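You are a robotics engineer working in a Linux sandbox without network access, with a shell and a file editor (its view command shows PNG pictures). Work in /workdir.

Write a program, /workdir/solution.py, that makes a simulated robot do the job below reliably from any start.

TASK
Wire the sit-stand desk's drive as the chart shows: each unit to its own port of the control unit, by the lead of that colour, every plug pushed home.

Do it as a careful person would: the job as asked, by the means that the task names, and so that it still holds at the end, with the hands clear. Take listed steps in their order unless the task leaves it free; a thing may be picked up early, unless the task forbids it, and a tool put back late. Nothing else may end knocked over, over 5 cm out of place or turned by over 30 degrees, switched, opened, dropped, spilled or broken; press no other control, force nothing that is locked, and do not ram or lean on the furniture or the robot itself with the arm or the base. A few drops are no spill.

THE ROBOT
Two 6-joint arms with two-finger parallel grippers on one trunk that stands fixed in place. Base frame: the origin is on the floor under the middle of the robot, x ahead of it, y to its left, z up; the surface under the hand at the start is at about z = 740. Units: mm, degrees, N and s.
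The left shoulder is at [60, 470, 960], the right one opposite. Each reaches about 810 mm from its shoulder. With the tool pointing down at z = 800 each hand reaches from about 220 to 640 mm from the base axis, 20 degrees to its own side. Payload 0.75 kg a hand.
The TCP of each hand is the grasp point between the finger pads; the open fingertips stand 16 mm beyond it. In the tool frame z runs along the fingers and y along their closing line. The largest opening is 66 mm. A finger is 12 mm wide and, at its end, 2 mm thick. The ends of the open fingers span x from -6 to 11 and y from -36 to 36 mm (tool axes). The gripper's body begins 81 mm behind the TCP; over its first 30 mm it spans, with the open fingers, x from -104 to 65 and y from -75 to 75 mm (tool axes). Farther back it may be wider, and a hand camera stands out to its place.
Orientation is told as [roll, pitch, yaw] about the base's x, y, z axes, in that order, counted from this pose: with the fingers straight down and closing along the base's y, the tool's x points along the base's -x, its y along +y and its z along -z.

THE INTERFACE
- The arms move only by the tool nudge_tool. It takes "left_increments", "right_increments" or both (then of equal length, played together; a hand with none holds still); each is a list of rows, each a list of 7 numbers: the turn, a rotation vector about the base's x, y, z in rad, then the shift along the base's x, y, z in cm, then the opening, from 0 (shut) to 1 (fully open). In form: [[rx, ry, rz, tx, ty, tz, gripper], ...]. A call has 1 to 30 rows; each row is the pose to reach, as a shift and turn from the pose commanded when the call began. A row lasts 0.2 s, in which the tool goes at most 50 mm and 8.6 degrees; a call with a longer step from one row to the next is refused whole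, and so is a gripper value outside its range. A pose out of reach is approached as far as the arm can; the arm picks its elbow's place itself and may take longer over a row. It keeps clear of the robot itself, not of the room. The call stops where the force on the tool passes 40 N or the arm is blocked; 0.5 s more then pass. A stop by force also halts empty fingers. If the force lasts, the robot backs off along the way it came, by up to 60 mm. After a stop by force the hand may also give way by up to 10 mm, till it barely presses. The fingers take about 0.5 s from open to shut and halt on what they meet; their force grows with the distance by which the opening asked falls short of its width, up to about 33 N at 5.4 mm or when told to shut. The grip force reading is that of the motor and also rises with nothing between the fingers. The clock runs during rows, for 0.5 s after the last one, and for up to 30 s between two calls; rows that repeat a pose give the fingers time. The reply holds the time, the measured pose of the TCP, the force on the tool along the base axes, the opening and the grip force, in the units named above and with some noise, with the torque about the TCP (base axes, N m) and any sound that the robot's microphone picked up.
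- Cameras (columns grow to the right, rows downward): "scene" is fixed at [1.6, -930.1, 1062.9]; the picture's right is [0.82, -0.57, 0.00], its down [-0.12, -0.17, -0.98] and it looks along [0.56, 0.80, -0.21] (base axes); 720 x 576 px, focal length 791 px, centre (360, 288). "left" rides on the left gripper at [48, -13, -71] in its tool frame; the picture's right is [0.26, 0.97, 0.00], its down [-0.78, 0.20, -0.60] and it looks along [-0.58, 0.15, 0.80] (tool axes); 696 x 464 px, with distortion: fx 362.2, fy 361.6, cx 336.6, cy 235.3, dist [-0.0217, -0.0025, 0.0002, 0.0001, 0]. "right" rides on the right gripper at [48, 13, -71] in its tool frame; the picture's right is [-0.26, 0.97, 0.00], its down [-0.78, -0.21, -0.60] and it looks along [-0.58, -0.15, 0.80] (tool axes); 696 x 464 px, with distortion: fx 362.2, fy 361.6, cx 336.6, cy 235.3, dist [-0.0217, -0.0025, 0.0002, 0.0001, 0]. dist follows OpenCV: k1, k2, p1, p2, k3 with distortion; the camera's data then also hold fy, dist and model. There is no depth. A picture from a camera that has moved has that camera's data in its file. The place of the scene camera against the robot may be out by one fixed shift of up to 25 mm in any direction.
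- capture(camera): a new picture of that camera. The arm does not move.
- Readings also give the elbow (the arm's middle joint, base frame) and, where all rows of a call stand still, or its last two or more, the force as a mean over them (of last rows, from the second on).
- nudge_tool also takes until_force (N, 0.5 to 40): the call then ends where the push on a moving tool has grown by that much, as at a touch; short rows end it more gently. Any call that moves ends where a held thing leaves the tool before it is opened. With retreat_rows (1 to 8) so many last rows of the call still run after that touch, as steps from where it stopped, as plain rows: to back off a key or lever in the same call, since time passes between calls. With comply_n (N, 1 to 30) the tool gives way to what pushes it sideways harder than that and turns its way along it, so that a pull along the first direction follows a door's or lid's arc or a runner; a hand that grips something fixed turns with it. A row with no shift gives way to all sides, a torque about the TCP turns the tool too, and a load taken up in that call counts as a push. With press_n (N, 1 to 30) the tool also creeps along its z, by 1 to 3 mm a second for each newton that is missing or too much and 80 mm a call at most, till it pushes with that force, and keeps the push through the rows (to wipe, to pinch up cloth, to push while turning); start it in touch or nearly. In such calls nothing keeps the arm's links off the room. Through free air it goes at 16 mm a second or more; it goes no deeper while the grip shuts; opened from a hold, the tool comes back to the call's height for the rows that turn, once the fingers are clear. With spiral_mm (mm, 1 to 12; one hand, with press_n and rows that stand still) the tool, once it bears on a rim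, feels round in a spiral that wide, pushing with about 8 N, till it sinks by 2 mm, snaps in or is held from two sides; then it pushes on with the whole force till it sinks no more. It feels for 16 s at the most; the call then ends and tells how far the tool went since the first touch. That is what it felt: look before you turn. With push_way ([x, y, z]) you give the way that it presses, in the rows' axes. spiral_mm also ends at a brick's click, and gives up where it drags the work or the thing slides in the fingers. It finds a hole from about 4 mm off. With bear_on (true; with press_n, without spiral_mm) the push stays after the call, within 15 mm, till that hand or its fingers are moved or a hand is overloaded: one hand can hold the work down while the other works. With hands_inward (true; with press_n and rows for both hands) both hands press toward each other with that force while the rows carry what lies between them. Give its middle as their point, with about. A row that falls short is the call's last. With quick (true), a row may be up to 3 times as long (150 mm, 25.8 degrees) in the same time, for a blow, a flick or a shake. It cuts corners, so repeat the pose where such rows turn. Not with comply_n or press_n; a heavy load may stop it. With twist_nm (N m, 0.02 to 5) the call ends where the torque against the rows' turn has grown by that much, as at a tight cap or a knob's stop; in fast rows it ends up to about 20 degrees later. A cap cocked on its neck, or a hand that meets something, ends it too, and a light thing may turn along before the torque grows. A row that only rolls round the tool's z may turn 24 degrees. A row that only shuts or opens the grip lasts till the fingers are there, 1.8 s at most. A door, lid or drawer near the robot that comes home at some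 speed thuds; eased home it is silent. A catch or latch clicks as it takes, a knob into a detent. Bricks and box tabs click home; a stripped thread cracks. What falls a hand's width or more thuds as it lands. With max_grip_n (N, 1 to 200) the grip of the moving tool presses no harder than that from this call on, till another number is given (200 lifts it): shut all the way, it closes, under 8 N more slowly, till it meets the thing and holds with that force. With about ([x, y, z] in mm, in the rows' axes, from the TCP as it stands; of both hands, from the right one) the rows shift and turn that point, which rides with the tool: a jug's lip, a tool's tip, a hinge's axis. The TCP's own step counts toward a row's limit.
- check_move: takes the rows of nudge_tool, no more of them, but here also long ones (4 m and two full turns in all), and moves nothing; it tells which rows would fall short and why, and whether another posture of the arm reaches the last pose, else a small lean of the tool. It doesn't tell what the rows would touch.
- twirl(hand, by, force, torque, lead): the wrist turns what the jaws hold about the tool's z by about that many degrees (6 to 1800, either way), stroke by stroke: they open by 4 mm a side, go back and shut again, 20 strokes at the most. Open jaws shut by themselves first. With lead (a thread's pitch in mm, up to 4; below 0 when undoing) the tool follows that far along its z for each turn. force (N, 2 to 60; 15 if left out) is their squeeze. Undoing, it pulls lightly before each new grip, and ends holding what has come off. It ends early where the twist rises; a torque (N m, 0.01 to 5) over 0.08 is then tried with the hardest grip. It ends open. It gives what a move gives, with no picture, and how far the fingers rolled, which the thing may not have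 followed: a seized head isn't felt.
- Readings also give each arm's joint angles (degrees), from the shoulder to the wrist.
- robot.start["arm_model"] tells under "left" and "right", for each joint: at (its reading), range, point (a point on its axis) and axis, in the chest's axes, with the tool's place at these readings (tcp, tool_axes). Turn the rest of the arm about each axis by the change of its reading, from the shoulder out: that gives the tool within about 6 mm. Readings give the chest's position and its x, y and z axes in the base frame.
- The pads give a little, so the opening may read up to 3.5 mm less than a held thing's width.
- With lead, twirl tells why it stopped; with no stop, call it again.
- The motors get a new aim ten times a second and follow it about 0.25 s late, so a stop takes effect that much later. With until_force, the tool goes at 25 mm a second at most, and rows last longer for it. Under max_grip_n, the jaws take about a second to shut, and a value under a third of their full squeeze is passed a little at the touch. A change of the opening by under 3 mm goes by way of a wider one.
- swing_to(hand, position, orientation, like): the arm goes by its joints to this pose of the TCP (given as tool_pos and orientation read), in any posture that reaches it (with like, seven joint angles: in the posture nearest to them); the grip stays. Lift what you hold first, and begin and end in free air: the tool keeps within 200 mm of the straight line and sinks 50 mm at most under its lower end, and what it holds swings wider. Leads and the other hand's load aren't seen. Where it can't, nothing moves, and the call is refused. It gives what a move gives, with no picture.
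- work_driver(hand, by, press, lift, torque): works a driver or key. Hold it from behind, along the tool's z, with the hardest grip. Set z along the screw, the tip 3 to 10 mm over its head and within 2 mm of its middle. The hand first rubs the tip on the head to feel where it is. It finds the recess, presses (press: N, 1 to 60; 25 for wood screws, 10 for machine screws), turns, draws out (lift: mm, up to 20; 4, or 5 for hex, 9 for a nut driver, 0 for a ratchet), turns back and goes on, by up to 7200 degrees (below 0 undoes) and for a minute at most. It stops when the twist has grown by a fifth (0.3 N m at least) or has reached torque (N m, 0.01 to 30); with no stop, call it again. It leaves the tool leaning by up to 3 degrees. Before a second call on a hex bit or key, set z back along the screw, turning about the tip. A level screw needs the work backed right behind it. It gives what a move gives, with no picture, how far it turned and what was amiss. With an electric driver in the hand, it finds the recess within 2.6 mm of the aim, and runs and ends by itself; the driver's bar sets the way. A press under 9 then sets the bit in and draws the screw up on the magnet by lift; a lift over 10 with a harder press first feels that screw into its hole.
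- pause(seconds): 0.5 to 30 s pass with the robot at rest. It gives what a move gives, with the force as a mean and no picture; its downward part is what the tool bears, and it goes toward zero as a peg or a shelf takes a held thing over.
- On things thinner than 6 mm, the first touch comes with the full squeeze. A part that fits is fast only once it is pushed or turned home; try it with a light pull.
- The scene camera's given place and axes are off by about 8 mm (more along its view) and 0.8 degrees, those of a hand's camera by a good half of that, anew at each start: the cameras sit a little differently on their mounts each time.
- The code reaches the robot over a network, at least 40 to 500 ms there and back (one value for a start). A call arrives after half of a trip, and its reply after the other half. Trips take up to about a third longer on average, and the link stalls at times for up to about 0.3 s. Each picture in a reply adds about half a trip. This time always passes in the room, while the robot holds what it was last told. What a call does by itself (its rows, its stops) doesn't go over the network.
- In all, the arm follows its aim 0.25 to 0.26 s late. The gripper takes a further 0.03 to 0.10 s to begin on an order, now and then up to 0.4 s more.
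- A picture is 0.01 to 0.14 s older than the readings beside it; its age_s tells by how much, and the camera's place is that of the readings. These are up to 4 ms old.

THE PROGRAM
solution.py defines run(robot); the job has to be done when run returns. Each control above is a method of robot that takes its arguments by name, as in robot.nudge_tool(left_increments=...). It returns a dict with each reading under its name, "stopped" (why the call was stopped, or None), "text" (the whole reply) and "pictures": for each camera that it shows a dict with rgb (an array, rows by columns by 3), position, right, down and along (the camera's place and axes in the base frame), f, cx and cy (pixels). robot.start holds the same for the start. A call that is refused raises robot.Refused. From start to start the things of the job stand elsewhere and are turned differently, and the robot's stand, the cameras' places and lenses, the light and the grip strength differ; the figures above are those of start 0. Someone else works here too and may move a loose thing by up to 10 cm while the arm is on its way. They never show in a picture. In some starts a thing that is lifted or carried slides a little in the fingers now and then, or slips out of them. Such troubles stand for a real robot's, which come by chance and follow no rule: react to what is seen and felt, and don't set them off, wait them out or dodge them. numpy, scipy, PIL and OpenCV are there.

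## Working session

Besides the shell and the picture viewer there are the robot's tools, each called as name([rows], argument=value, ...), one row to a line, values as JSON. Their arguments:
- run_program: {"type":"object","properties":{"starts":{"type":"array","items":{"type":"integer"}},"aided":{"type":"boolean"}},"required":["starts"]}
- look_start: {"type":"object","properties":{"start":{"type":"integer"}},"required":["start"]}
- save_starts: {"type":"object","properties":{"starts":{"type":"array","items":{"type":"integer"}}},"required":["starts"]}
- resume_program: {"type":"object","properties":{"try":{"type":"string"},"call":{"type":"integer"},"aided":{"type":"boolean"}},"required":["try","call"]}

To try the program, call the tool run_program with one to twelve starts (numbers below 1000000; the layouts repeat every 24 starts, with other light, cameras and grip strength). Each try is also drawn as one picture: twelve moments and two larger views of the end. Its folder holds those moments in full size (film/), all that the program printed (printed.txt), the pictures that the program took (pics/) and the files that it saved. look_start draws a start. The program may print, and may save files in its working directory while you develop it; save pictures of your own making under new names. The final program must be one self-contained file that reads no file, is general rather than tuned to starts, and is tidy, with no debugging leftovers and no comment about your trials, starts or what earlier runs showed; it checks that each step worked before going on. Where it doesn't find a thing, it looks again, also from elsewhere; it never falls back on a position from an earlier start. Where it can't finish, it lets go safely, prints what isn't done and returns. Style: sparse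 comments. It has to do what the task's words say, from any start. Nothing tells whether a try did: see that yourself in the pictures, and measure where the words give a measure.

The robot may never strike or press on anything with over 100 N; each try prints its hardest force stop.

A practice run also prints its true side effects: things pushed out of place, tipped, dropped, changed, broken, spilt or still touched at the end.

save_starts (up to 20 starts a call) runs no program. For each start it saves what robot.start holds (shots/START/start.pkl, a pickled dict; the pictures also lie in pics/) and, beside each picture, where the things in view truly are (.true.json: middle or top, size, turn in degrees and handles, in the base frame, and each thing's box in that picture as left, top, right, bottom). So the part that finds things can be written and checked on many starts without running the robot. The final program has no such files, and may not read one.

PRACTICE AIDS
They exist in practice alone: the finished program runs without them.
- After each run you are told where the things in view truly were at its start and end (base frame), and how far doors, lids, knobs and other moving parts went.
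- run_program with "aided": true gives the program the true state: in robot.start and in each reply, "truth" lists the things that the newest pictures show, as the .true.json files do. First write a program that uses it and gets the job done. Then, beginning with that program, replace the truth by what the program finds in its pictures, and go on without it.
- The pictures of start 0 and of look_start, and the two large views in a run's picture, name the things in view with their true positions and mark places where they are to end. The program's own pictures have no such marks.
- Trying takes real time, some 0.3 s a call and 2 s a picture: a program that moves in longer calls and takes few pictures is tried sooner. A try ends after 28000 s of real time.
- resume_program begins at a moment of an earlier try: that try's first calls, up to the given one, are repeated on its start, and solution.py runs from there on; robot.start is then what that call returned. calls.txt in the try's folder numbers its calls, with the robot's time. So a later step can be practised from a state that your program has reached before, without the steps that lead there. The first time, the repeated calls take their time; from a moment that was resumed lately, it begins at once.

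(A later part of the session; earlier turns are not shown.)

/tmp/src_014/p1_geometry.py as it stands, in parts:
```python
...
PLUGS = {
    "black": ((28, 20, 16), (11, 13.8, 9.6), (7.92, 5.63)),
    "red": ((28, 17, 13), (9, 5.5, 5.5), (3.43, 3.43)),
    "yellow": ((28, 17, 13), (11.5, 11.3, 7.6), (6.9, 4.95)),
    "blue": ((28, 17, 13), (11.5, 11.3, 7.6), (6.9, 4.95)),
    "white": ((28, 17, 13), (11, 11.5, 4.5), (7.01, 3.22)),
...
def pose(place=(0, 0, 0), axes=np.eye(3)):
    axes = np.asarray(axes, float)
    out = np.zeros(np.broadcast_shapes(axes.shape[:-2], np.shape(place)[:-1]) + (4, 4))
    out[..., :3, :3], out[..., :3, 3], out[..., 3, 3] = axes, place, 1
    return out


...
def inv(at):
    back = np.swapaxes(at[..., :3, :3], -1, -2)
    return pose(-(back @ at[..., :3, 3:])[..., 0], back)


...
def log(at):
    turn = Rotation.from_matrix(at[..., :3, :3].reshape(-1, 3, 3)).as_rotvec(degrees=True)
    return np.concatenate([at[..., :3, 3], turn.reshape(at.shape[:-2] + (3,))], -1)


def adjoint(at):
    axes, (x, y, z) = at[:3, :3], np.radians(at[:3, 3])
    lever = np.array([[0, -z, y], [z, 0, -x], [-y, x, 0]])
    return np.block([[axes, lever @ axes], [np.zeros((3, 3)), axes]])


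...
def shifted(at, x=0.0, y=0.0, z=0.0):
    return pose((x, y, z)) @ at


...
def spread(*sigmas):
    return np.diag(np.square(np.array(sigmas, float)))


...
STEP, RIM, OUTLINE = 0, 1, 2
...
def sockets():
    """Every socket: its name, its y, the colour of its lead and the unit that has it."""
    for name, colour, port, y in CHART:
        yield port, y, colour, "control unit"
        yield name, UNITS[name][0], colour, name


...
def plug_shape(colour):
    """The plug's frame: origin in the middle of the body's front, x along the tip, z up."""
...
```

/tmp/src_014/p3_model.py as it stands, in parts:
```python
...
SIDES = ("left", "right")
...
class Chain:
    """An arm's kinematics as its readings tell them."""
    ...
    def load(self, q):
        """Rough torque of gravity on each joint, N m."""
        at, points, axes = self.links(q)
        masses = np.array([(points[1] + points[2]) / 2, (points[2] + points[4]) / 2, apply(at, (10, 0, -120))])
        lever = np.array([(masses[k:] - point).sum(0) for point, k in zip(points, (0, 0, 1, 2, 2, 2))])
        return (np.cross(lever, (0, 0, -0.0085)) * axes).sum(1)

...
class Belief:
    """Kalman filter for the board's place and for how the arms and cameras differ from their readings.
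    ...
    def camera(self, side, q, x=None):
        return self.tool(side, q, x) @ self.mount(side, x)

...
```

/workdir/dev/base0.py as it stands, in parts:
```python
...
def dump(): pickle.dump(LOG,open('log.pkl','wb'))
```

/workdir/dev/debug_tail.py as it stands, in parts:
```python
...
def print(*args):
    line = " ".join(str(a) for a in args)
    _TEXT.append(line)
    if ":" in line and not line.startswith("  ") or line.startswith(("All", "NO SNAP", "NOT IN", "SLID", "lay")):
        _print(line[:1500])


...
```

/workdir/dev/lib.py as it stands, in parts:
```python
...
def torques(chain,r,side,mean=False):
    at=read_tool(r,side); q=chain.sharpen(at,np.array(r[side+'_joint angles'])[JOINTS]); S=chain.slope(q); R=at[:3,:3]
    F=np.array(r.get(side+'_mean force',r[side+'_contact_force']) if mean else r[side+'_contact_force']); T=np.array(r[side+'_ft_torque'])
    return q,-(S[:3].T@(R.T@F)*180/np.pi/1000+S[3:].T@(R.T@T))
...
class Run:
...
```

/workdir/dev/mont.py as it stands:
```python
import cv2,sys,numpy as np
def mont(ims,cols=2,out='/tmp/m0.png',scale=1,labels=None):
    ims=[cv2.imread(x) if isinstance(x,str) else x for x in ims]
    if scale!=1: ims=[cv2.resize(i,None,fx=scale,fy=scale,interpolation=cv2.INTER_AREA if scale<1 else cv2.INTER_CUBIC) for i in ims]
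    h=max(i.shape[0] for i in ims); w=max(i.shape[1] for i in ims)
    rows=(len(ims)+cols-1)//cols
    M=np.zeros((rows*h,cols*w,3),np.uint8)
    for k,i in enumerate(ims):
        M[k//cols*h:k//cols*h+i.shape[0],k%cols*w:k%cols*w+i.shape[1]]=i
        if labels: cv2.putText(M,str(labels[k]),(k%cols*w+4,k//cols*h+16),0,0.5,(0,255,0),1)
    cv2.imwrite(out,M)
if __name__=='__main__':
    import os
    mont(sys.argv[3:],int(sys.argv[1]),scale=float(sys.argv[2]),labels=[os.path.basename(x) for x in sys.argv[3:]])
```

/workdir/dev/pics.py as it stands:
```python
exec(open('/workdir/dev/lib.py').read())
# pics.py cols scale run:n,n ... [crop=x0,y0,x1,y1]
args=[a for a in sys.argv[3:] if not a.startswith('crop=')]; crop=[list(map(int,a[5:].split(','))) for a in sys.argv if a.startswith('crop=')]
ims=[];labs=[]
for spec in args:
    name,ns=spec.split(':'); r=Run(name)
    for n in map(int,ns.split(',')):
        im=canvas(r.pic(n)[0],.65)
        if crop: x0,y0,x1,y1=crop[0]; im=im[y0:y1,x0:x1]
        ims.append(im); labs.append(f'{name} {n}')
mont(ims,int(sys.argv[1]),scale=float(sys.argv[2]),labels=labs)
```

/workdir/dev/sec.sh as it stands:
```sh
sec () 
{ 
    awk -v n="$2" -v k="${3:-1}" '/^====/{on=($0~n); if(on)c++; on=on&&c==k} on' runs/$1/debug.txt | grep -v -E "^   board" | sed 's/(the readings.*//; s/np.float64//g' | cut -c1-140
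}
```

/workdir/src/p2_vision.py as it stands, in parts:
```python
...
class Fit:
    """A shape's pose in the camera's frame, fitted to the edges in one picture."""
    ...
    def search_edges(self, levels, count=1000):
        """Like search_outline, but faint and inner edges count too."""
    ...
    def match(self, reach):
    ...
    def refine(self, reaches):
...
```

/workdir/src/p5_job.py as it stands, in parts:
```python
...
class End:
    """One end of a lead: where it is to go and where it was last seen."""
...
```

View /tmp/m0.png

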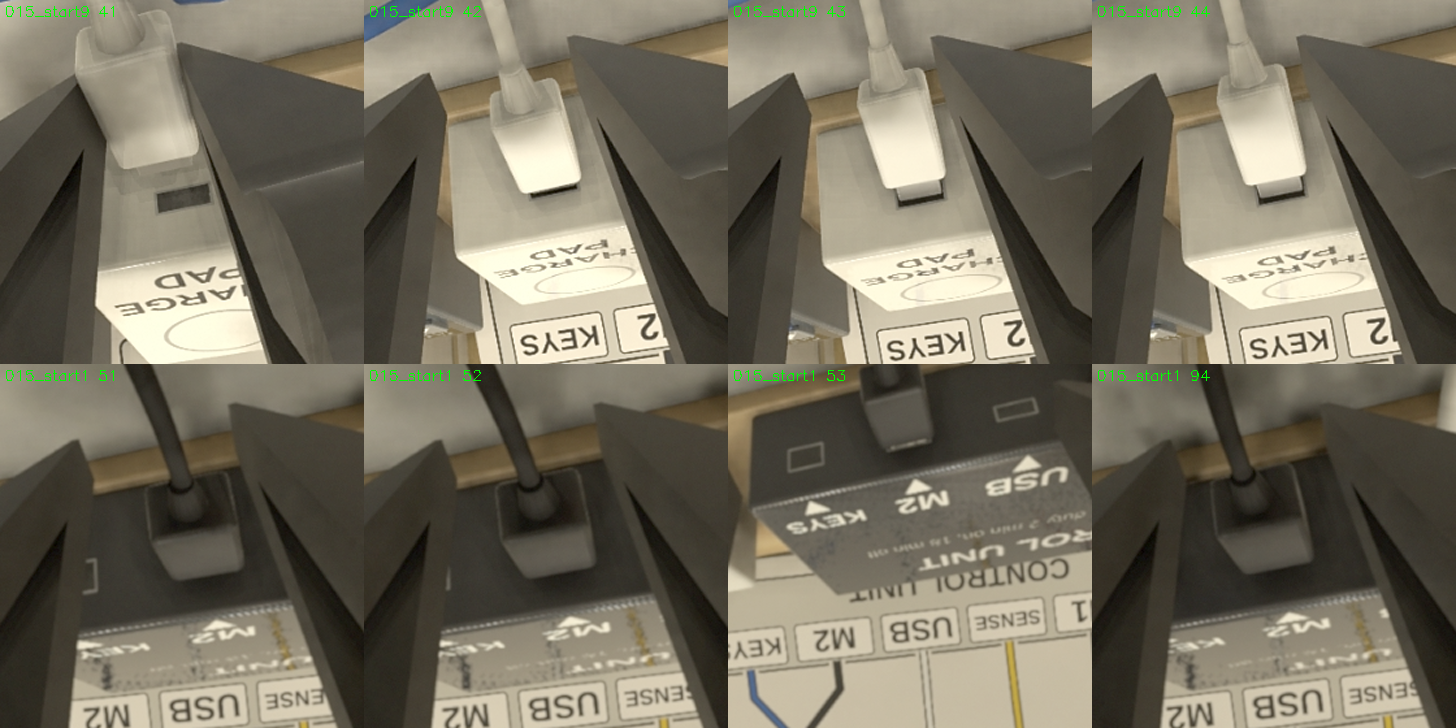

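```bash
cd /workdir && cat > dev/t_seat.py <<'EOF'
exec(open('/workdir/dev/lib.py').read())
import re,time
ENDS={s[0]:End(*s) for s in sockets()}
def body_shape(colour):
    sh=plug_shape(colour); sh.rows=sh.rows[sh.rows[:,14]==OUTLINE]; return sh
BODIES={c:body_shape(c) for c in PLUGS}
def fit_seat(pic,end,out,cov,count=600):
    about=adjoint(pose((out,0,0)))
    f=Fit(pic,BODIES[end.colour],inv(pic.camera)@shifted(end.socket,-out),about@cov@about.T,end.colour,pic.fingers)
    return f.search_edges((6,5,4,3,2),count).refine((3,2,2))
def cases(name):
    r=Run(name); n=None
    for line in open(r.dir+'/debug.txt'):
        m=re.match(r'\s+\[pic (\d+)\]',line)
        if m: n=int(m[1])
        m=re.match(r'seat (.*?) (True|False) ',line)
        if m: yield r,n,ENDS[m[1]],m[2]=='True'
if __name__=='__main__':
  ims=[];labs=[]; t0=time.time(); k=0
  for name in sys.argv[2:]:
    for r,n,end,home in cases(name):
        if sys.argv[1]!='all' and end.colour not in sys.argv[1]: continue
        pic,p=r.pic(n); k+=1
        fs=[fit_seat(pic,end,0,spread(0.5,0.4,0.4,1.5,2,2.5)),fit_seat(pic,end,5,spread(1.5,0.4,0.5,2,8,4))]
        o=[log(inv(end.socket)@pic.camera@f.at) for f in fs]
        print(name[-2:],'%3d'%n,'%-13s'%end.name,int(home),'gap %2d'%p['gap'],'%.2f %.2f |'%(fs[0].share,fs[0].score),o[0][[0,2,4,5]].round(1),'| %.2f %.2f'%(fs[1].share,fs[1].score),o[1][[0,2,4,5]].round(1),fs[0].count)
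  print((time.time()-t0)/k)
EOF
python dev/t_seat.py white,black 015_start9 015_start1 | awk 'NR<=14 || NR>34' | cut -c1-150
```

```text
t9  11 M2            0 gap 29 0.71 0.76 | [-1.1 -1.  -0.4  1.3] | 0.73 0.82 [-4.2 -0.2  2.7  0.6] 79
t9  12 M2            1 gap 66 0.62 0.73 | [ 0.1 -0.2  1.8  0.8] | 0.70 0.72 [-1.6  0.4  7.9 -0.3] 83
t9  26 USB           0 gap 26 0.63 0.80 | [-0.7 -0.4 -2.3  1.8] | 0.89 0.98 [-4.4 -0.5  1.7  0.7] 80
t9  27 USB           1 gap 65 0.79 0.99 | [ 0.1  0.1  0.6 -0. ] | 0.73 0.98 [-0.7  0.6  2.2 -0.4] 82
t9  34 right column  0 gap 29 0.70 0.68 | [-0.7 -0.6 -1.4  0. ] | 0.76 0.78 [-2.9 -0.5  1.9 -1.1] 81
t9  35 right column  1 gap 65 0.77 0.86 | [ 0.2 -0.2  2.1  0.7] | 0.90 0.83 [-0.6  0.2  4.4  0.5] 84
t9  42 charge pad    0 gap 26 0.32 0.68 | [-0.1 -0.2 -1.2 -1.3] | 0.90 0.94 [ -5.1  -1.4 -13.1   0.5] 81
t9  43 charge pad    0 gap 27 0.24 0.57 | [ 0.1 -0.  -0.3 -2.6] | 0.86 0.93 [ -6.9  -3.9 -26.2  -0.6] 81
t9  44 charge pad    0 gap 27 0.22 0.60 | [-0.1 -0.1 -1.6 -2.9] | 0.85 0.92 [ -6.9  -3.9 -26.1  -0.7] 80
t9  58 M1            0 gap 29 0.55 0.70 | [-1.  -0.9 -0.6 -0.7] | 0.68 0.82 [-4.8 -0.2  4.2 -1.8] 81
t9  59 M1            1 gap 65 0.59 0.73 | [ 0.   0.1 -0.8  1.2] | 0.72 0.72 [-1.6  0.7  5.   0.4] 83
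t9  94 left column   0 gap 30 0.48 0.71 | [-0.1 -0.3 -3.  -0.7] | 0.62 0.71 [-2.8 -0.3  0.4  0.8] 81
t9  95 left column   1 gap 65 0.76 0.86 | [ 0.2 -0.2  1.7  0.8] | 0.68 0.83 [-0.8  0.   6.5  1.4] 84
t9 102 charge pad    0 gap 27 0.27 0.64 | [ 0.  -0.1 -0.6 -2.8] | 0.88 0.93 [ -7.1  -3.7 -24.9  -0.4] 81
t9 123 M2            1 gap 65 0.74 0.72 | [-0.3 -0.3  0.9  2.8] | 0.75 0.71 [-1.2  0.2  2.9  2.2] 83
t9 125 right column  1 gap 65 0.77 0.82 | [ 0.  -0.2  1.4  1.1] | 0.88 0.80 [-0.8  0.2  3.5  1.2] 83
t1  11 M1            0 gap 29 0.64 0.76 | [-0.6 -0.9 -0.2 -0.3] | 0.75 0.75 [-4.3  0.1  3.6 -0.9] 63
t1  12 M1            1 gap 66 0.64 0.76 | [ 0.1  0.1 -0.6  0.1] | 0.81 0.73 [-1.1  0.5  3.4 -0.3] 83
t1  45 left column   0 gap 30 0.66 0.78 | [-1.1 -1.1 -1.9  0. ] | 0.76 0.87 [-3.2 -0.2  0.6  1. ] 81
t1  46 left column   1 gap 65 0.75 0.85 | [ 0.3 -0.2  1.9  0.2] | 0.86 0.82 [-0.2 -0.   3.6  0.1] 84
t1  51 M2            0 gap 30 0.56 0.76 | [-0.7 -0.9 -1.1 -0.2] | 0.81 0.78 [-4.7  0.2  2.8 -0.8] 63
t1  52 M2            0 gap 30 0.61 0.77 | [-0.4 -0.9  0.6 -0.1] | 0.77 0.79 [-4.1  0.2  4.1 -1.4] 81
t1  53 M2            1 gap 66 0.70 0.78 | [-0.6 -0.3 -3.1  0.4] | 0.78 0.78 [-1.9  0.4 -2.4  0.3] 83
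t1  65 USB           0 gap 26 0.58 0.94 | [-0.8 -0.8 -0.6  2.5] | 0.78 1.00 [-5.9  1.   0.9  0.2] 79
t1  66 USB           0 gap 27 0.48 0.97 | [-0.6 -0.5  0.8 -0.3] | 0.73 1.00 [-5.7  1.2  2.2 -0.5] 80
t1  67 USB           1 gap 66 0.55 0.99 | [ 0.1  0.3  1.6 -0.4] | 0.53 0.98 [-4.3  1.  11.2 -1.8] 81
t1  78 right column  0 gap 29 0.64 0.68 | [-0.5 -0.5 -2.3  0.3] | 0.77 0.74 [-2.9 -0.7  1.8 -0.9] 81
t1  79 right column  1 gap 65 0.76 0.83 | [-0.  -0.3  0.9  0.6] | 0.81 0.80 [-0.9  0.2  2.9  0.5] 84
t1  86 charge pad    0 gap 26 0.61 0.85 | [-0.8 -0.7  1.  -0.9] | 0.71 0.89 [-4.7  0.5  2.1 -1. ] 80
t1  87 charge pad    1 gap 66 0.75 0.99 | [-0.1 -0.1  1.2 -0.1] | 0.68 0.98 [-1.5  0.6  4.  -0.6] 81
t1  88 left column   1 gap 65 0.78 0.85 | [ 0.2 -0.1  1.9 -0. ] | 0.79 0.81 [-0.3  0.1  4.  -0.2] 84
t1  90 M1            1 gap 65 0.71 0.72 | [-0.2 -0.3  0.9 -0.9] | 0.68 0.69 [-1.2  0.2  3.   0.4] 83
t1  91 USB           1 gap 66 0.76 0.97 | [-0.3  0.2  0.2 -2.3] | 0.65 0.96 [-1.7  1.   5.  -1.1] 79
t1  91 M2            1 gap 66 0.66 0.66 | [-0.6 -0.3 -2.3  0.6] | 0.69 0.72 [-4.2 -0.2  0.7  0.7] 84
t1  92 charge pad    1 gap 66 0.79 0.96 | [-0.3 -0.1  0.6 -0.5] | 0.73 0.95 [-1.4  0.5  4.7  0.3] 80
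t1  93 right column  1 gap 66 0.81 0.78 | [-0.  -0.2  1.   1. ] | 0.74 0.75 [-1.1  0.3  4.   0.7] 84
t1  94 M2            0 gap 30 0.62 0.74 | [-0.9 -0.8 -1.   0.6] | 0.69 0.85 [-5.1  0.5  3.7 -0.4] 80
t1  95 M2            0 gap 30 0.68 0.65 | [-0.8 -0.8 -1.9 -2.8] | 0.78 0.73 [-4.1  0.3  0.4 -3.7] 65
t1 115 left column   1 gap 65 0.77 0.85 | [ 0.2 -0.1  1.6  0. ] | 0.81 0.82 [-0.5  0.2  4.4  0.2] 84
t1 117 M1            1 gap 65 0.75 0.69 | [-0.1 -0.3  1.3 -1.2] | 0.65 0.66 [-1.8  0.5  7.2 -1.6] 83
t1 118 USB           1 gap 65 0.77 0.97 | [-0.3  0.2  0.1 -2.1] | 0.66 0.97 [-1.6  0.9  5.3 -1.1] 80
t1 119 charge pad    1 gap 65 0.79 0.97 | [-0.3 -0.1  0.5 -0.6] | 0.80 0.96 [-1.3  0.5  4.   0.3] 80
t1 120 right column  1 gap 65 0.82 0.78 | [-0.  -0.2  0.8  1. ] | 0.87 0.74 [-0.9  0.2  2.8  0.8] 84
0.4476686318715413
```

```bash
cd /workdir && . dev/sec.sh; sec 015_start8 "bump" | sed -n 8,75p; python dev/pics.py 2 1 015_start9:39,42
```

```text
   [pic 36] call 267 left
check 0.65 [ 0.21  0.1  -0.06  0.09 -0.14 -0.13] 0.77 [-0.34 -0.01  0.18 -0.06  0.14  0.39]
-8 [-19.87  -0.52  -0.34   0.06  -0.12   0.19] [-10.7  14.6   4.1]
-5 [-16.48  -1.54  -0.39   0.01  -0.11   0.16] [-11.1  15.6   3. ]
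-2 [-12.63  -0.38   0.01   0.     0.    -0.35] [-4.9  6.3 -1.2]
push 0.0 [-11.79  -1.46  -1.26  -0.09   0.19  -0.  ] [-12.2  15.7   3.7]
push 3.5 [-11.53  -1.54  -1.33  -0.11   0.39  -0.01] [-13.8  12.3   3.8]
push 7.0 [-11.3   -1.68  -1.31  -0.09   0.31  -0.1 ] [-16.4  11.3   2.4]
NOT IN
   [pic 37] call 280 left
check 0.73 [ 0.08  0.07 -0.    0.05 -0.1   0.03] 0.74 [ 0.13  0.11 -0.02  0.06 -0.16  0.16]
   [pic 38] call 285 left
check 0.67 [ 0.15  0.09 -0.02  0.11 -0.13 -0.12] 0.76 [-0.39 -0.03  0.2  -0.08  0.13  0.36]
SLID
-8 [-19.8   -0.18  -0.4   -0.19   0.15   0.26] [-10.7  12.6   4. ]
-5 [-17.79  -0.91  -0.7    0.16   0.08  -0.4 ] [-11.8  15.2   3. ]
-2 [-13.59  -0.25   0.19  -0.09  -0.03  -0.07] [-10.9  16.    4.1]
push 0.0 [-12.18  -0.48  -0.49  -0.09  -0.12   0.12] [-11.9  16.8   4.5]
push 0.0 [-12.03  -0.53  -0.95  -0.01   0.06   0.19] [-14.4  17.9   4.3]
push 3.5 [-8.83  1.03 -0.5  -0.08  0.08  0.13] [-8.9  7.5  1.7]
push 3.5 [-5.55  0.72 -0.74 -0.15  0.09  0.08] [-18.   16.9   3.3]
push 3.5 [-4.69  0.65 -0.7   0.09  0.28  0.27] [-20.6  19.9   5. ]
push 7.0 [-3.9   0.47 -0.69  0.24  0.28  0.47] [-22.8  16.9   3.6]
   [pic 39] call 300 left
seat bump sensor False [(0.65, (-3.8)), (0.6, (-1.2)), (0.61, (-7.0))] 93 [-3.81  1.02  0.01 -0.21 -0.08  0.6 ]
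behind -10 [-16.78  -2.29  -1.15   0.1    0.28  -0.14] [-14.8  16.8   4.5] 7.9
behind -7 [-16.61  -5.48  -1.83   0.11   0.39  -0.33] [-10.8   8.3   3.5] 8.0
behind -4 [-16.06  -9.12   1.01  -0.25   0.09  -0.8 ] [-5.7  0.3 -1.2] 7.9
push 0.0 [-9.01  1.31 -3.3   0.12 -0.21  0.25] [  8.6 -12.2  -0.8]
NO SNAP
   [pic 40] call 310 left
seat bump sensor False [(0.52, (-3.9)), (0.48, (-0.5)), (0.51, (-6.5))] 94 [-3.85  1.66 -0.16 -0.02 -0.43  0.35]
behind -10 [-12.7    0.66   1.23  -0.21  -0.32   0.02] [-12.9  15.6   2.3] 7.7
behind -7 [-9.95  0.76 -0.66 -0.21 -0.21 -0.18] [-13.1  16.8   2.4] 7.8
behind -4 [-9.17 -0.29 -1.15 -0.19 -0.09 -0.27] [-13.8  17.1   3.3] 7.9
push 0.0 [-8.95 -1.09 -1.33 -0.12  0.2  -0.22] [-13.9  15.5   2.3]
push 3.5 [-7.24  0.24 -0.74  0.07  0.21 -0.22] [-12.8  11.    2.4]
push 3.5 [-6.56  0.22 -0.54  0.05  0.19 -0.13] [-17.9  15.5   2.4]
push 7.0 [-6.16 -0.52 -0.01  0.16  0.31 -0.08] [-20.5  13.3   1.8]
push 10.5 [-5.56 -1.31  1.48 -0.12  0.29  0.2 ] [-8.4 -5.1  0.8]
   !! 320 379.2 ['heard: snap']
push 14.0 [-1.94  1.23  2.09 -0.1   0.21  0.1 ] [-23.8  10.8  -3. ]
   [pic 41] call 325 left
seat bump sensor True [(0.75, (0.6)), (0.6, (-2.3)), (0.4, (-7.8))] 101 [ 0.61  0.1   1.04 -0.35 -1.14 -0.26]
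   [pic 42] call 327 left
   [pic 43] call 329 left
power supply: it isn't where it was
   [pic 44] call 331 left
   [pic 45] call 333 left
   [pic 46] call 335 left
   [pic 47] call 338 right
   [pic 48] call 340 right
   [pic 49] call 342 right
   [pic 50] call 344 right
   left column black [-105.57  429.78    6.25] [-0.86  0.29 -2.2 ]
   M2 black [-186.63  -11.61    6.6 ] [15.19  0.9   8.5 ]
   right column black [-138.39 -395.18    7.22] [1.03 0.13 5.74]
   power supply red [-108.68  249.63    4.62] [  2.7    0.52 -13.92]
   KEYS blue [-109.36  -97.2     4.74] [-1.44  1.45  6.83]
   keypad blue [ -70.9  -374.35    5.31] [-3.64 -0.62  7.23]
   charge pad white [ -89.03 -235.3     4.61] [  3.04   1.51 -44.94]
   [pic 51] call 347 left
found 1.2 [-108.28  248.29    4.92] [  1.06  -0.36 -14.98]
```

View /tmp/m0.png

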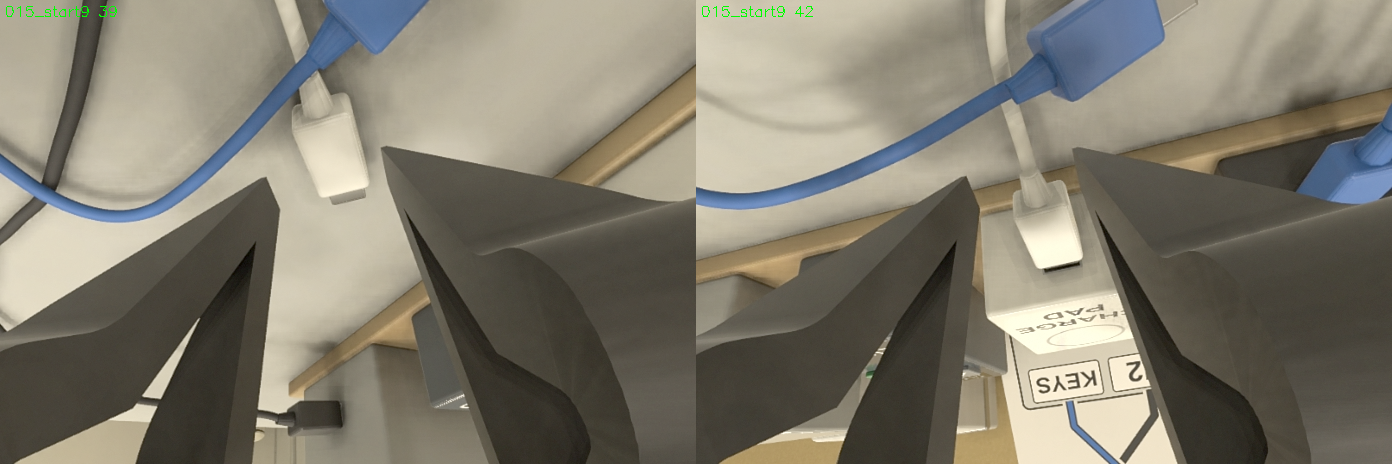

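```bash
cd /workdir && cat > dev/t_seat2.py <<'EOF'
exec(open('/workdir/dev/t_seat.py').read().split("if __name__")[0])
rows=[]
for name in sys.argv[1:]:
    for r,n,end,home in cases(name):
        if name.endswith('t9') and end.name=='charge pad' and n>45: continue
        pic,p=r.pic(n)
        fs=[fit_seat(pic,end,0,spread(0.4,0.4,0.4,1.5,1.5,2.5),300),fit_seat(pic,end,4.5,spread(0.6,0.4,0.4,1.5,1.5,2.5),300)]
        # empty socket control: same picture, shifted 20 mm up
        class E: colour=end.colour; socket=shifted(end.socket,-3,-19*np.sign(end.y) if not end.inner else 0, 0 if not end.inner else 17)
        e=fit_seat(pic,E,0,spread(0.6,0.4,0.4,1.5,1.5,2.5),300)
        rows.append((name[-2:],n,end.name,end.colour,home,p['gap']>40,fs[0].share,fs[1].share,fs[0].score,fs[1].score,fs[0].count,e.share,e.score))
pickle.dump(rows,open('/tmp/seat.pkl','wb'))
for c in PLUGS:
  for home,far in ((1,1),(0,0)):
    v=np.array([r[6:] for r in rows if r[3]==c and r[4]==home and r[5]==far and r[10]>=40])
    q=lambda x:np.percentile(x,(0,10,50,90,100)).round(2)
    print(c,home,len(v),'dshare',q(v[:,0]-v[:,1]),'dscore',q(v[:,2]-v[:,3]),'best share',q(v[:,:2].max(1))[:3],'empty',q(v[:,5])[2:])
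for r in rows:
    d=r[6]-r[7]+2*(r[8]-r[9])
    if (d<0.08 if r[4] else d>-0.05): print(*r[:6],np.round(r[6:11],2))
EOF
python dev/t_seat2.py 015_start{1,3,4,5,8,9}
```

```text
black 1 55 dshare [-0.09 -0.05  0.25  0.39  0.45] dscore [-0.09  0.11  0.18  0.24  0.28] best share [0.61 0.65 0.74] empty [0.41 0.52 0.6 ]
black 0 28 dshare [-0.29 -0.23 -0.11 -0.01  0.05] dscore [-0.14 -0.1  -0.05  0.02  0.12] best share [0.54 0.66 0.77] empty [0.42 0.65 0.74]
red 1 28 dshare [-0.01  0.07  0.2   0.48  0.51] dscore [0.08 0.1  0.13 0.2  0.28] best share [0.71 0.72 0.84] empty [0.32 0.37 0.43]
red 0 16 dshare [-0.31 -0.24 -0.17 -0.07 -0.02] dscore [-0.13 -0.08 -0.05 -0.04 -0.03] best share [0.64 0.72 0.8 ] empty [0.28 0.55 0.61]
yellow 1 30 dshare [-0.21 -0.04  0.19  0.33  0.38] dscore [-0.24  0.04  0.11  0.19  0.2 ] best share [0.61 0.69 0.79] empty [0.32 0.42 0.49]
yellow 0 25 dshare [-0.37 -0.21 -0.11  0.01  0.06] dscore [-0.42 -0.12 -0.04 -0.01  0.03] best share [0.3  0.57 0.73] empty [0.45 0.59 0.68]
blue 1 28 dshare [0.01 0.03 0.13 0.45 0.51] dscore [-0.04  0.08  0.12  0.23  0.28] best share [0.72 0.79 0.85] empty [0.3  0.37 0.49]
blue 0 11 dshare [-0.38 -0.27 -0.18 -0.11 -0.03] dscore [-0.13 -0.07 -0.05 -0.04 -0.03] best share [0.77 0.79 0.81] empty [0.28 0.42 0.45]
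white 1 26 dshare [-0.1  -0.01  0.14  0.29  0.35] dscore [0.01 0.06 0.09 0.14 0.16] best share [0.67 0.72 0.77] empty [0.3  0.4  0.44]
white 0 14 dshare [-0.39 -0.32 -0.23 -0.11 -0.05] dscore [-0.21 -0.11 -0.07 -0.03 -0.02] best share [0.29 0.4  0.77] empty [0.39 0.57 0.64]
t1 53 M2 black True True [ 0.61  0.65  0.77  0.76 83.  ]
t1 91 M2 black True True [ 0.58  0.66  0.63  0.72 84.  ]
t3 38 left column black False False [ 0.73  0.7   0.76  0.77 81.  ]
t3 48 bump sensor yellow True True [ 0.56  0.66  0.84  0.91 81.  ]
t3 84 right column black False False [ 0.72  0.81  0.74  0.72 81.  ]
t3 87 bump sensor yellow True True [ 0.58  0.79  0.69  0.93 80.  ]
t3 94 bump sensor yellow True True [ 0.66  0.85  0.87  0.9  81.  ]
t4 81 right column black False False [ 0.57  0.69  0.72  0.6  81.  ]
t5 37 left column black False False [ 0.51  0.54  0.72  0.71 80.  ]
t5 45 bump sensor yellow False False [ 0.68  0.67  0.78  0.8  80.  ]
t5 85 charge pad white True True [ 0.75  0.85  0.99  0.92 81.  ]
t8 82 KEYS blue True True [ 0.72  0.7   0.83  0.86 83.  ]
t8 87 M2 black False False [ 0.74  0.69  0.73  0.76 81.  ]
t8 112 USB white True True [ 0.8   0.78  0.96  0.95 81.  ]
t8 112 KEYS blue True True [ 0.92  0.9   0.87  0.9  80.  ]
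```

```bash
cd /workdir && . dev/sec.sh; sec 015_start8 "KEYS" 2 | sed -n 1,48p; grep -n "seat KEYS" runs/015_start8/debug.txt | sed 's/np.float64//g'; grep -B1 "seat bump" runs/015_start3/debug.txt | sed 's/np.float64//g' | cut -c1-130;  python dev/pics.py 4 1.3 015_start8:79,81,82,112 crop=220,60,500,400
```

```text
==== KEYS blue right 15 True [-13.83   0.    15.33]
   [pic 74] call 500 right
follow 0.76 [ 0.08 -0.12  0.28 -0.16 -0.03  0.14]
gap 15.9 offset [ 0.35 -0.41 -0.14 -0.16 -0.23 -0.14]
   [pic 75] call 510 right
check 0.72 [-0.37 -0.45  0.49 -0.19 -0.64  0.52] 0.74 [-0.62 -0.37  0.73 -0.2  -0.75  0.58]
   [pic 76] call 515 right
check 0.75 [-0.53 -0.37  0.54 -0.06 -0.36  0.48] 0.73 [-0.95 -0.26  0.9  -0.12 -0.31  0.57]
-8 [-19.79  -0.6   -0.05   0.21   0.23  -0.2 ] [-11.2  -4.9   3.5]
-5 [-16.71   0.35  -0.37  -0.15   0.22   0.1 ] [-11.1  -6.4   2.9]
-2 [-14.51   1.75  -1.08  -0.15   0.21   0.11] [-13.5  -6.    1.2]
push 0.0 [-14.12   1.94  -1.08  -0.23   0.22   0.19] [-13.8  -6.5   1.7]
push 3.5 [-13.68   4.74   0.32  -0.03   0.22   0.65] [-14.1  -3.8   0.2]
NOT IN
   [pic 77] call 527 right
check 0.77 [-0.42 -0.43  0.51 -0.08 -0.61  0.33] 0.78 [-0.68 -0.4   0.73 -0.08 -0.57  0.29]
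   [pic 78] call 532 right
check 0.77 [-0.58 -0.39  0.57  0.02 -0.34  0.28] 0.76 [-1.11 -0.27  1.02 -0.05 -0.06  0.29]
-8 [-19.53  -0.53   0.09   0.11  -0.01   0.16] [-9.4 -5.3  4.1]
-5 [-15.69   0.5    0.89   0.04  -0.2    0.05] [-10.4  -6.4   2.7]
-2 [-14.62   0.69  -0.27  -0.04   0.2    0.14] [-11.5  -5.9   2.1]
push 0.0 [-14.2    1.21  -0.2   -0.03   0.4    0.06] [-13.5  -6.7   2.7]
push 3.5 [-11.83   3.64   1.75   0.18   0.01   0.51] [-16.1  -5.9   2.8]
NOT IN
   [pic 79] call 544 right
check 0.77 [-0.47 -0.45  0.47  0.02 -0.29  0.02] 0.79 [-0.95 -0.4   0.87 -0.04 -0.   -0.06]
   [pic 80] call 549 right
check 0.77 [-0.58 -0.46  0.57  0.03 -0.35  0.01] 0.78 [-1.07 -0.37  0.97 -0.02 -0.14 -0.02]
-8 [-20.28   0.12   0.62  -0.22  -0.23  -0.02] [-11.4  -5.6   2.2]
-5 [-16.3   -0.45   0.49  -0.21  -0.24  -0.01] [-12.1  -5.7   1.8]
-2 [-14.54   1.28  -0.73  -0.1   -0.04   0.22] [-11.5  -6.    1.9]
push 0.0 [-12.54   1.05  -0.14   0.01  -0.03   0.26] [-10.9  -5.2   1. ]
push 0.0 [-11.29   0.46  -0.16  -0.08   0.07   0.24] [-12.9  -6.6   2.4]
push 0.0 [-10.     0.04  -0.17  -0.08   0.07   0.14] [-12.9  -5.9   2.3]
push 0.0 [-9.54 -0.06 -0.19 -0.16  0.18  0.14] [-10.4  -5.4   2.1]
push 3.5 [-6.56 -0.37 -0.21 -0.06  0.17 -0.13] [-15.9  -5.8   2.6]
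push 3.5 [-4.96 -0.36 -0.22 -0.05  0.18 -0.12] [-18.7  -7.3   2.2]
push 3.5 [-4.2  -0.52 -0.14 -0.04  0.28 -0.12] [-22.2  -9.8   3.7]
push 7.0 [-2.95 -0.44 -0.36  0.05  0.5  -0.18] [-18.3  -5.8   2.9]
push 7.0 [-2.76 -0.47 -0.46  0.05  0.5  -0.27] [-24.4  -7.6   3.3]
   [pic 81] call 567 right
seat KEYS False [(0.79, (-4.3)), (0.8, (-2.5)), (0.79, (-5.8))] 93 [-2.53  0.38 -0.49  0.54 -0.23  0.63]
behind -10 [-12.85  -0.71  -0.07  -0.29   0.12  -0.02] [-10.2  -6.4   3. ] 7.6
behind -7 [-10.07  -0.24  -0.6   -0.17   0.15   0.04] [-8.  -5.3  3.2] 7.6
behind -4 [-8.11  0.45 -1.97 -0.16  0.26  0.16] [-10.9  -6.1   4.2] 8.0
push 0.0 [-7.76  0.48 -2.04 -0.16  0.36  0.16] [-11.6  -6.3   3. ]
push 3.5 [-6.48  0.2  -1.76  0.04  0.4   0.07] [-10.7  -4.2   2.1]
push 3.5 [-5.52  0.49 -0.59  0.04  0.39 -0.33] [-15.8  -8.5   3. ]
392:seat KEYS False [(0.79, (-4.3)), (0.8, (-2.5)), (0.79, (-5.8))] 93 [-2.53  0.38 -0.49  0.54 -0.23  0.63]
406:seat KEYS True [(0.46, (-1.1)), (0.34, (-2.9)), (0.24, (-6.7))] 99 [-1.08  1.44 -0.71  0.1  -0.64 -3.08]
553:seat KEYS True [(0.78, (-1.4)), (0.79, (-2.3)), (0.5, (-6.3))] 98 [-1.39  0.62 -1.14  0.08 -0.65 -2.76]
   [pic 46] call 359 left
seat bump sensor False [(0.73, (-4.4)), (0.52, (-0.8)), (0.5, (-7.7))] 90 [-4.37 -0.11  0.05  0.09  1.34 -1.99]
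--
   [pic 47] call 372 left
seat bump sensor False [(0.6, (-3.2)), (0.57, (-7.0)), (0.65, (-1.0))] 93 [-1.03 -0.19 -1.15 -0.21 -0.14  0.88]
   [pic 48] call 376 left
seat bump sensor True [(0.67, (-1.9)), (0.66, (-3.5)), (0.67, (-5.9))] 98 [-1.93 -0.37 -1.53  0.24 -0.1   1.8 ]
--
seat power supply True [(0.71, (-0.2)), (0.82, (-1.0)), (0.33, (-7.4))] 82 [-1.01 -0.22  0.31  0.67 -0.43  0.82]
seat bump sensor True [(0.7, (-3.8)), (0.71, (-4.4)), (0.69, (-5.1))] 99 [-3.78 -0.67 -1.11 -0.03  0.84  2.06]
--
   [pic 92] call 709 left
seat bump sensor False [(0.59, (-3.2)), (0.66, (-0.8)), (0.57, (-7.3))] 92 [-0.76 -0.07 -1.28 -0.27  0.03  1.09]
--
   [pic 93] call 722 left
seat bump sensor False [(0.62, (0.1)), (0.49, (-2.6)), (0.56, (-6.7))] 91 [ 0.11 -0.1  -0.78 -0.04  0.34  0.37]
   [pic 94] call 726 left
seat bump sensor True [(0.68, (-1.1)), (0.78, (-3.3)), (0.49, (-6.7))] 98 [-3.28 -0.62  0.57  0.06 -1.39  1.63]
--
   [pic 95] call 732 left
seat bump sensor False [(0.57, (-2.8)), (0.59, (0.8)), (0.68, (-6.6))] 91 [-6.57 -0.53  1.22 -0.67  0.51  1.34]
--
   [pic 96] call 742 left
seat bump sensor False [(0.5, (-7.8)), (0.54, (-3.2)), (0.49, (0.2))] 92 [-3.15  0.03  1.35 -0.58 -0.77  0.22]
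--
   [pic 97] call 756 left
seat bump sensor True [(0.61, (0.2)), (0.54, (-3.5)), (0.44, (-5.9))] 99 [ 0.17  0.32  1.14 -0.18 -1.52  0.33]
--
seat power supply True [(0.73, (-0.2)), (0.87, (-1.0)), (0.27, (-7.8))] 82 [-1.05 -0.31  0.34  0.67 -0.23  0.65]
seat bump sensor True [(0.68, (0.7)), (0.54, (-2.3)), (0.4, (-7.9))] 100 [ 0.65  0.1   0.37 -0.33 -0.53 -0.11]
```

View /tmp/m0.png

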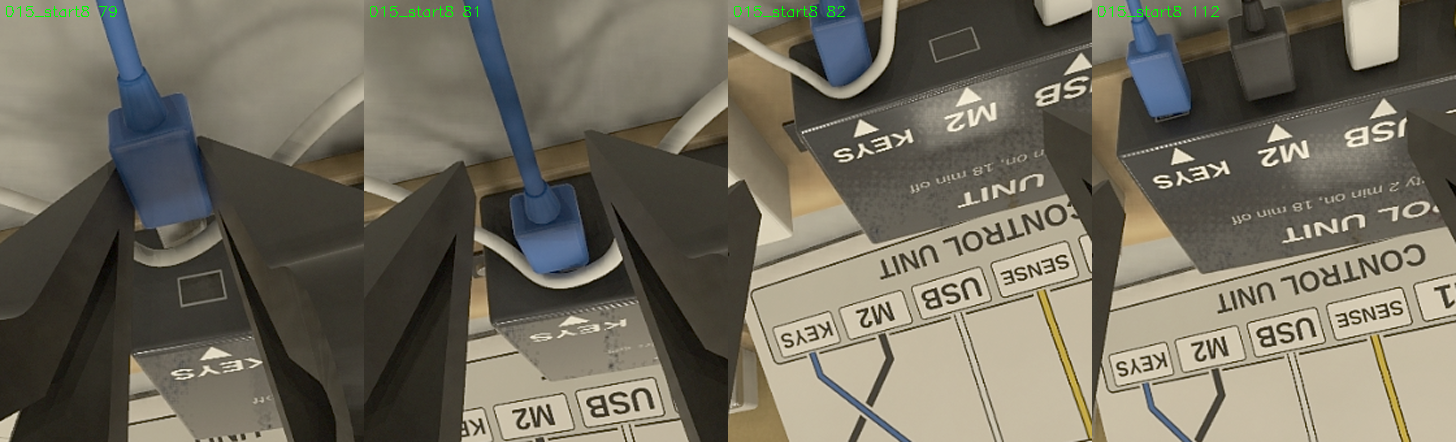

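```bash
cd /workdir && cat dev/t_stiff.py; cat > dev/t_stiff2.py <<'EOF'
exec(open('/workdir/dev/lib.py').read())
import re
for name in sys.argv[1:]:
    r=Run(name); b=Belief.__new__(Belief); st=r.LOG[0][2]
    chains={s:Chain(st['arm_model'][s],np.array(st['chest position'])) for s in SIDES}
    D={s:[] for s in SIDES}
    for m0,m1 in zip(r.MOVES,r.MOVES[1:]):
        if m1['call']!=m0['call']+1 or m0['side']!=m1['side']: continue
        s=m1['side']; c=r.LOG[m1['call']]
        if len(c[1][s+'_increments'])!=3 or c[2]['stopped'] or r.LOG[m0['call']][2]['stopped']: continue
        if np.abs(m1['q']-m0['q']).max()>0.8: continue
        t0=torques(chains[s],r.LOG[m0['call']][2],s,True)[1]; t1=torques(chains[s],c[2],s,True)[1]
        D[s].append(np.r_[(m1['u']-m1['q'])-(m0['u']-m0['q']),t1-t0])
    for s in SIDES:
        v=np.array(D[s]); x,y=np.radians(v[:,:6]),v[:,6:]
        print(name,s,len(v),'K',((x*y).sum(0)/(x*x).sum(0)).round(0),'Kinv',((y*y).sum(0)/(x*y).sum(0)).round(0),'sd',v[:,:6].std(0).round(2))
EOF
python dev/t_stiff2.py 015_start{1,3,4,5,8,9}; python - <<'EOF'
exec(open('/workdir/dev/lib.py').read())
r=Run('015_start4'); m=[m for m in r.MOVES if len(r.LOG[m['call']][1].get(m['side']+'_increments'))==3][40]
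print(r.LOG[m['call']][2]['text'])
EOF
```

```text
exec(open('/workdir/dev/lib.py').read())
for name in ('014_start2','014_start9','014_start8'):
    r=Run(name); st=r.LOG[0][2]
    for side in SIDES:
        ch=Chain(st['arm_model'][side],np.array(st['chest position'])); rows=[]; since=99
        for m in r.MOVES:
            if m['side']!=side: continue
            rep=r.LOG[m['call']][2]; since+=1
            if rep['stopped']: since=0; continue
            q,tau=torques(ch,rep,side); lead=m['lead']
            du=m['u']-q-lead[:6]-lead[6:12]*ch.load(q)
            if since>8: rows.append(np.r_[du,tau,m['call']])
        a=np.array(rows); K=[]
        for j in range(6):
            x=np.radians(a[:,j]); y=a[:,6+j]; big=np.abs(a[:,j])>np.percentile(np.abs(a[:,j]),85)
            k=(x[big]@y[big])/(x[big]@x[big]); K.append('%4.0f(%.2f)'%(k,np.std((y-k*x)[big])))
        print(name,side,*K, 'max du',np.abs(a[:,:6]).max(0))
r=Run('014_start8'); st=r.LOG[0][2]; ch=Chain(st['arm_model']['right'],np.array(st['chest position']))
for m in r.MOVES:
    if 41<=m['call']<=51:
        rep=r.LOG[m['call']][2]; q,tau=torques(ch,rep,'right'); lead=m['lead']
        print(m['call'],bool(rep['stopped']),'du',(m['u']-q-lead[:6]-lead[6:12]*ch.load(q))[:5],'tau',tau[:5],'q',q[:5], len(r.LOG[m['call']][1]['right_increments']))
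015_start1 left 77 K [ 54. -74. 337.  60. 162.   4.] Kinv [   83. -1463.   591.    77.   571.   104.] sd [1.3  0.21 0.43 0.54 0.36 0.29]
015_start1 right 99 K [ 55.  80. 338.  54. 152.   4.] Kinv [  72. 1356.  446.   98.  355.   80.] sd [1.01 0.2  0.47 0.45 0.37 0.35]
015_start3 left 59 K [ 71.  16. 244.  51. 147.   4.] Kinv [  89. 4165.  646.   65.  442.   96.] sd [1.31 0.21 0.41 0.59 0.41 0.29]
015_start3 right 126 K [ 59.  10. 298.  56. 152.   2.] Kinv [   79. 13622.   482.    78.   299.   253.] sd [0.95 0.19 0.48 0.41 0.46 0.26]
015_start4 left 89 K [ 64. 109. 320.  58. 162.   4.] Kinv [  75. 1782.  554.   79.  331.   84.] sd [1.22 0.17 0.42 0.48 0.38 0.3 ]
015_start4 right 83 K [ 57. -67. 362.  61. 220.   5.] Kinv [   68. -2389.   474.    79.   383.    73.] sd [1.16 0.18 0.49 0.47 0.37 0.28]
015_start5 left 56 K [ 65. -27. 343.  51. 175.   7.] Kinv [   74. -5795.   429.    67.   402.    30.] sd [1.23 0.16 0.49 0.56 0.34 0.38]
015_start5 right 126 K [ 59. -23. 329.  65. 136.   3.] Kinv [   72. -4645.   547.    88.   449.   125.] sd [1.24 0.2  0.42 0.46 0.38 0.28]
015_start8 left 44 K [ 58. -26. 372.  76. 164.   1.] Kinv [   68. -5727.   506.    89.   472.   312.] sd [1.41 0.2  0.46 0.48 0.42 0.28]
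015_start8 right 132 K [ 62.  -8. 333.  56. 180.   4.] Kinv [    79. -17703.    451.     82.    415.    130.] sd [0.97 0.19 0.51 0.43 0.38 0.27]
015_start9 left 90 K [ 68.  27. 205.  64. 131.   3.] Kinv [  90. 3411.  614.   83.  609.  117.] sd [1.27 0.22 0.42 0.47 0.3  0.25]
015_start9 right 276 K [ 64.  26. 253.  48. 120.  -0.] Kinv [    78.   2521.    535.     72.    415. -11191.] sd [0.94 0.17 0.31 0.39 0.25 0.26]
clock: 276.6
left_tool_pos: [444.4, 12.9, 792.7]
left_orientation: [0.2, -22.5, 1.4]
left_contact_force: [-11.2, 15.7, 2.2]
left_ft_torque: [-0.24, -0.21, -0.13]
left_finger_gap: 7.9
left_grip_force: 0.0
left_joint angles: [56.2, 53.3, 0.0, 59.1, -22.6, 57.3, 68.1]
left_elbow: [213.6, 240.7, 1091.7]
right_tool_pos: [348.6, -389.9, 1011.2]
right_orientation: [2.5, -3.2, -0.9]
right_contact_force: [1.6, 0.8, -0.6]
right_ft_torque: [-0.02, -0.01, 0.0]
right_finger_gap: 66.2
right_grip_force: 0.1
right_joint angles: [14.5, -12.8, 0.0, 113.4, 1.6, 75.7, 14.9]
right_elbow: [52.5, -473.9, 1266.0]
left joints allow a turn about the tool's z of: [240.0, -100.0]
chest position: [0.1, -0.0, 959.9]
chest axes: [[1.0, 0.0, 0.0], [0.0, 1.0, 0.0], [0.0, 0.0, 1.0]]
```

```bash
cd /workdir && cat > dev/t_stiff3.py <<'EOF'
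exec(open('/workdir/dev/lib.py').read())
rows=[]
for name in sys.argv[1:]:
    r=Run(name); st=r.LOG[0][2]
    chains={s:Chain(st['arm_model'][s],np.array(st['chest position'])) for s in SIDES}; since=99
    for m in r.MOVES:
        s=m['side']; rep=r.LOG[m['call']][2]; since+=1
        if rep['stopped']: since=0
        if since<10: continue
        q,tau=torques(chains[s],rep,s); lead=m['lead']
        rows.append(np.r_[m['u']-q-lead[:6]-lead[6:12]*chains[s].load(q),tau,m['tool'][2,3]])
a=np.array(rows); a=a[a[:,-1]<70]; ims=[]
for j,(X,Y) in enumerate(((5,8),(2,10),(2,10),(2.5,4),(2,6),(2,1))):
    im=np.full((330,420,3),255,np.uint8); cv2.line(im,(210,0),(210,330),(200,200,200)); cv2.line(im,(0,165),(420,165),(200,200,200))
    for K,c in ((50,(0,200,0)),(100,(255,0,0)),(200,(0,0,255))):
        cv2.line(im,(0,int(165+np.radians(X)*K/Y*165)),(420,int(165-np.radians(X)*K/Y*165)),c)
    for x,y in a[:,[j,6+j]]: cv2.circle(im,(int(210+x/X*210),int(165-y/Y*165)),1,(0,0,0),-1)
    cv2.putText(im,f'j{j+1} +-{X}deg +-{Y}Nm',(5,15),0,.5,(0,0,0)); ims.append(im)
mont(ims,3)
EOF
python dev/t_stiff3.py 015_start{1,3,4,5}
```

```text
(no output)
```

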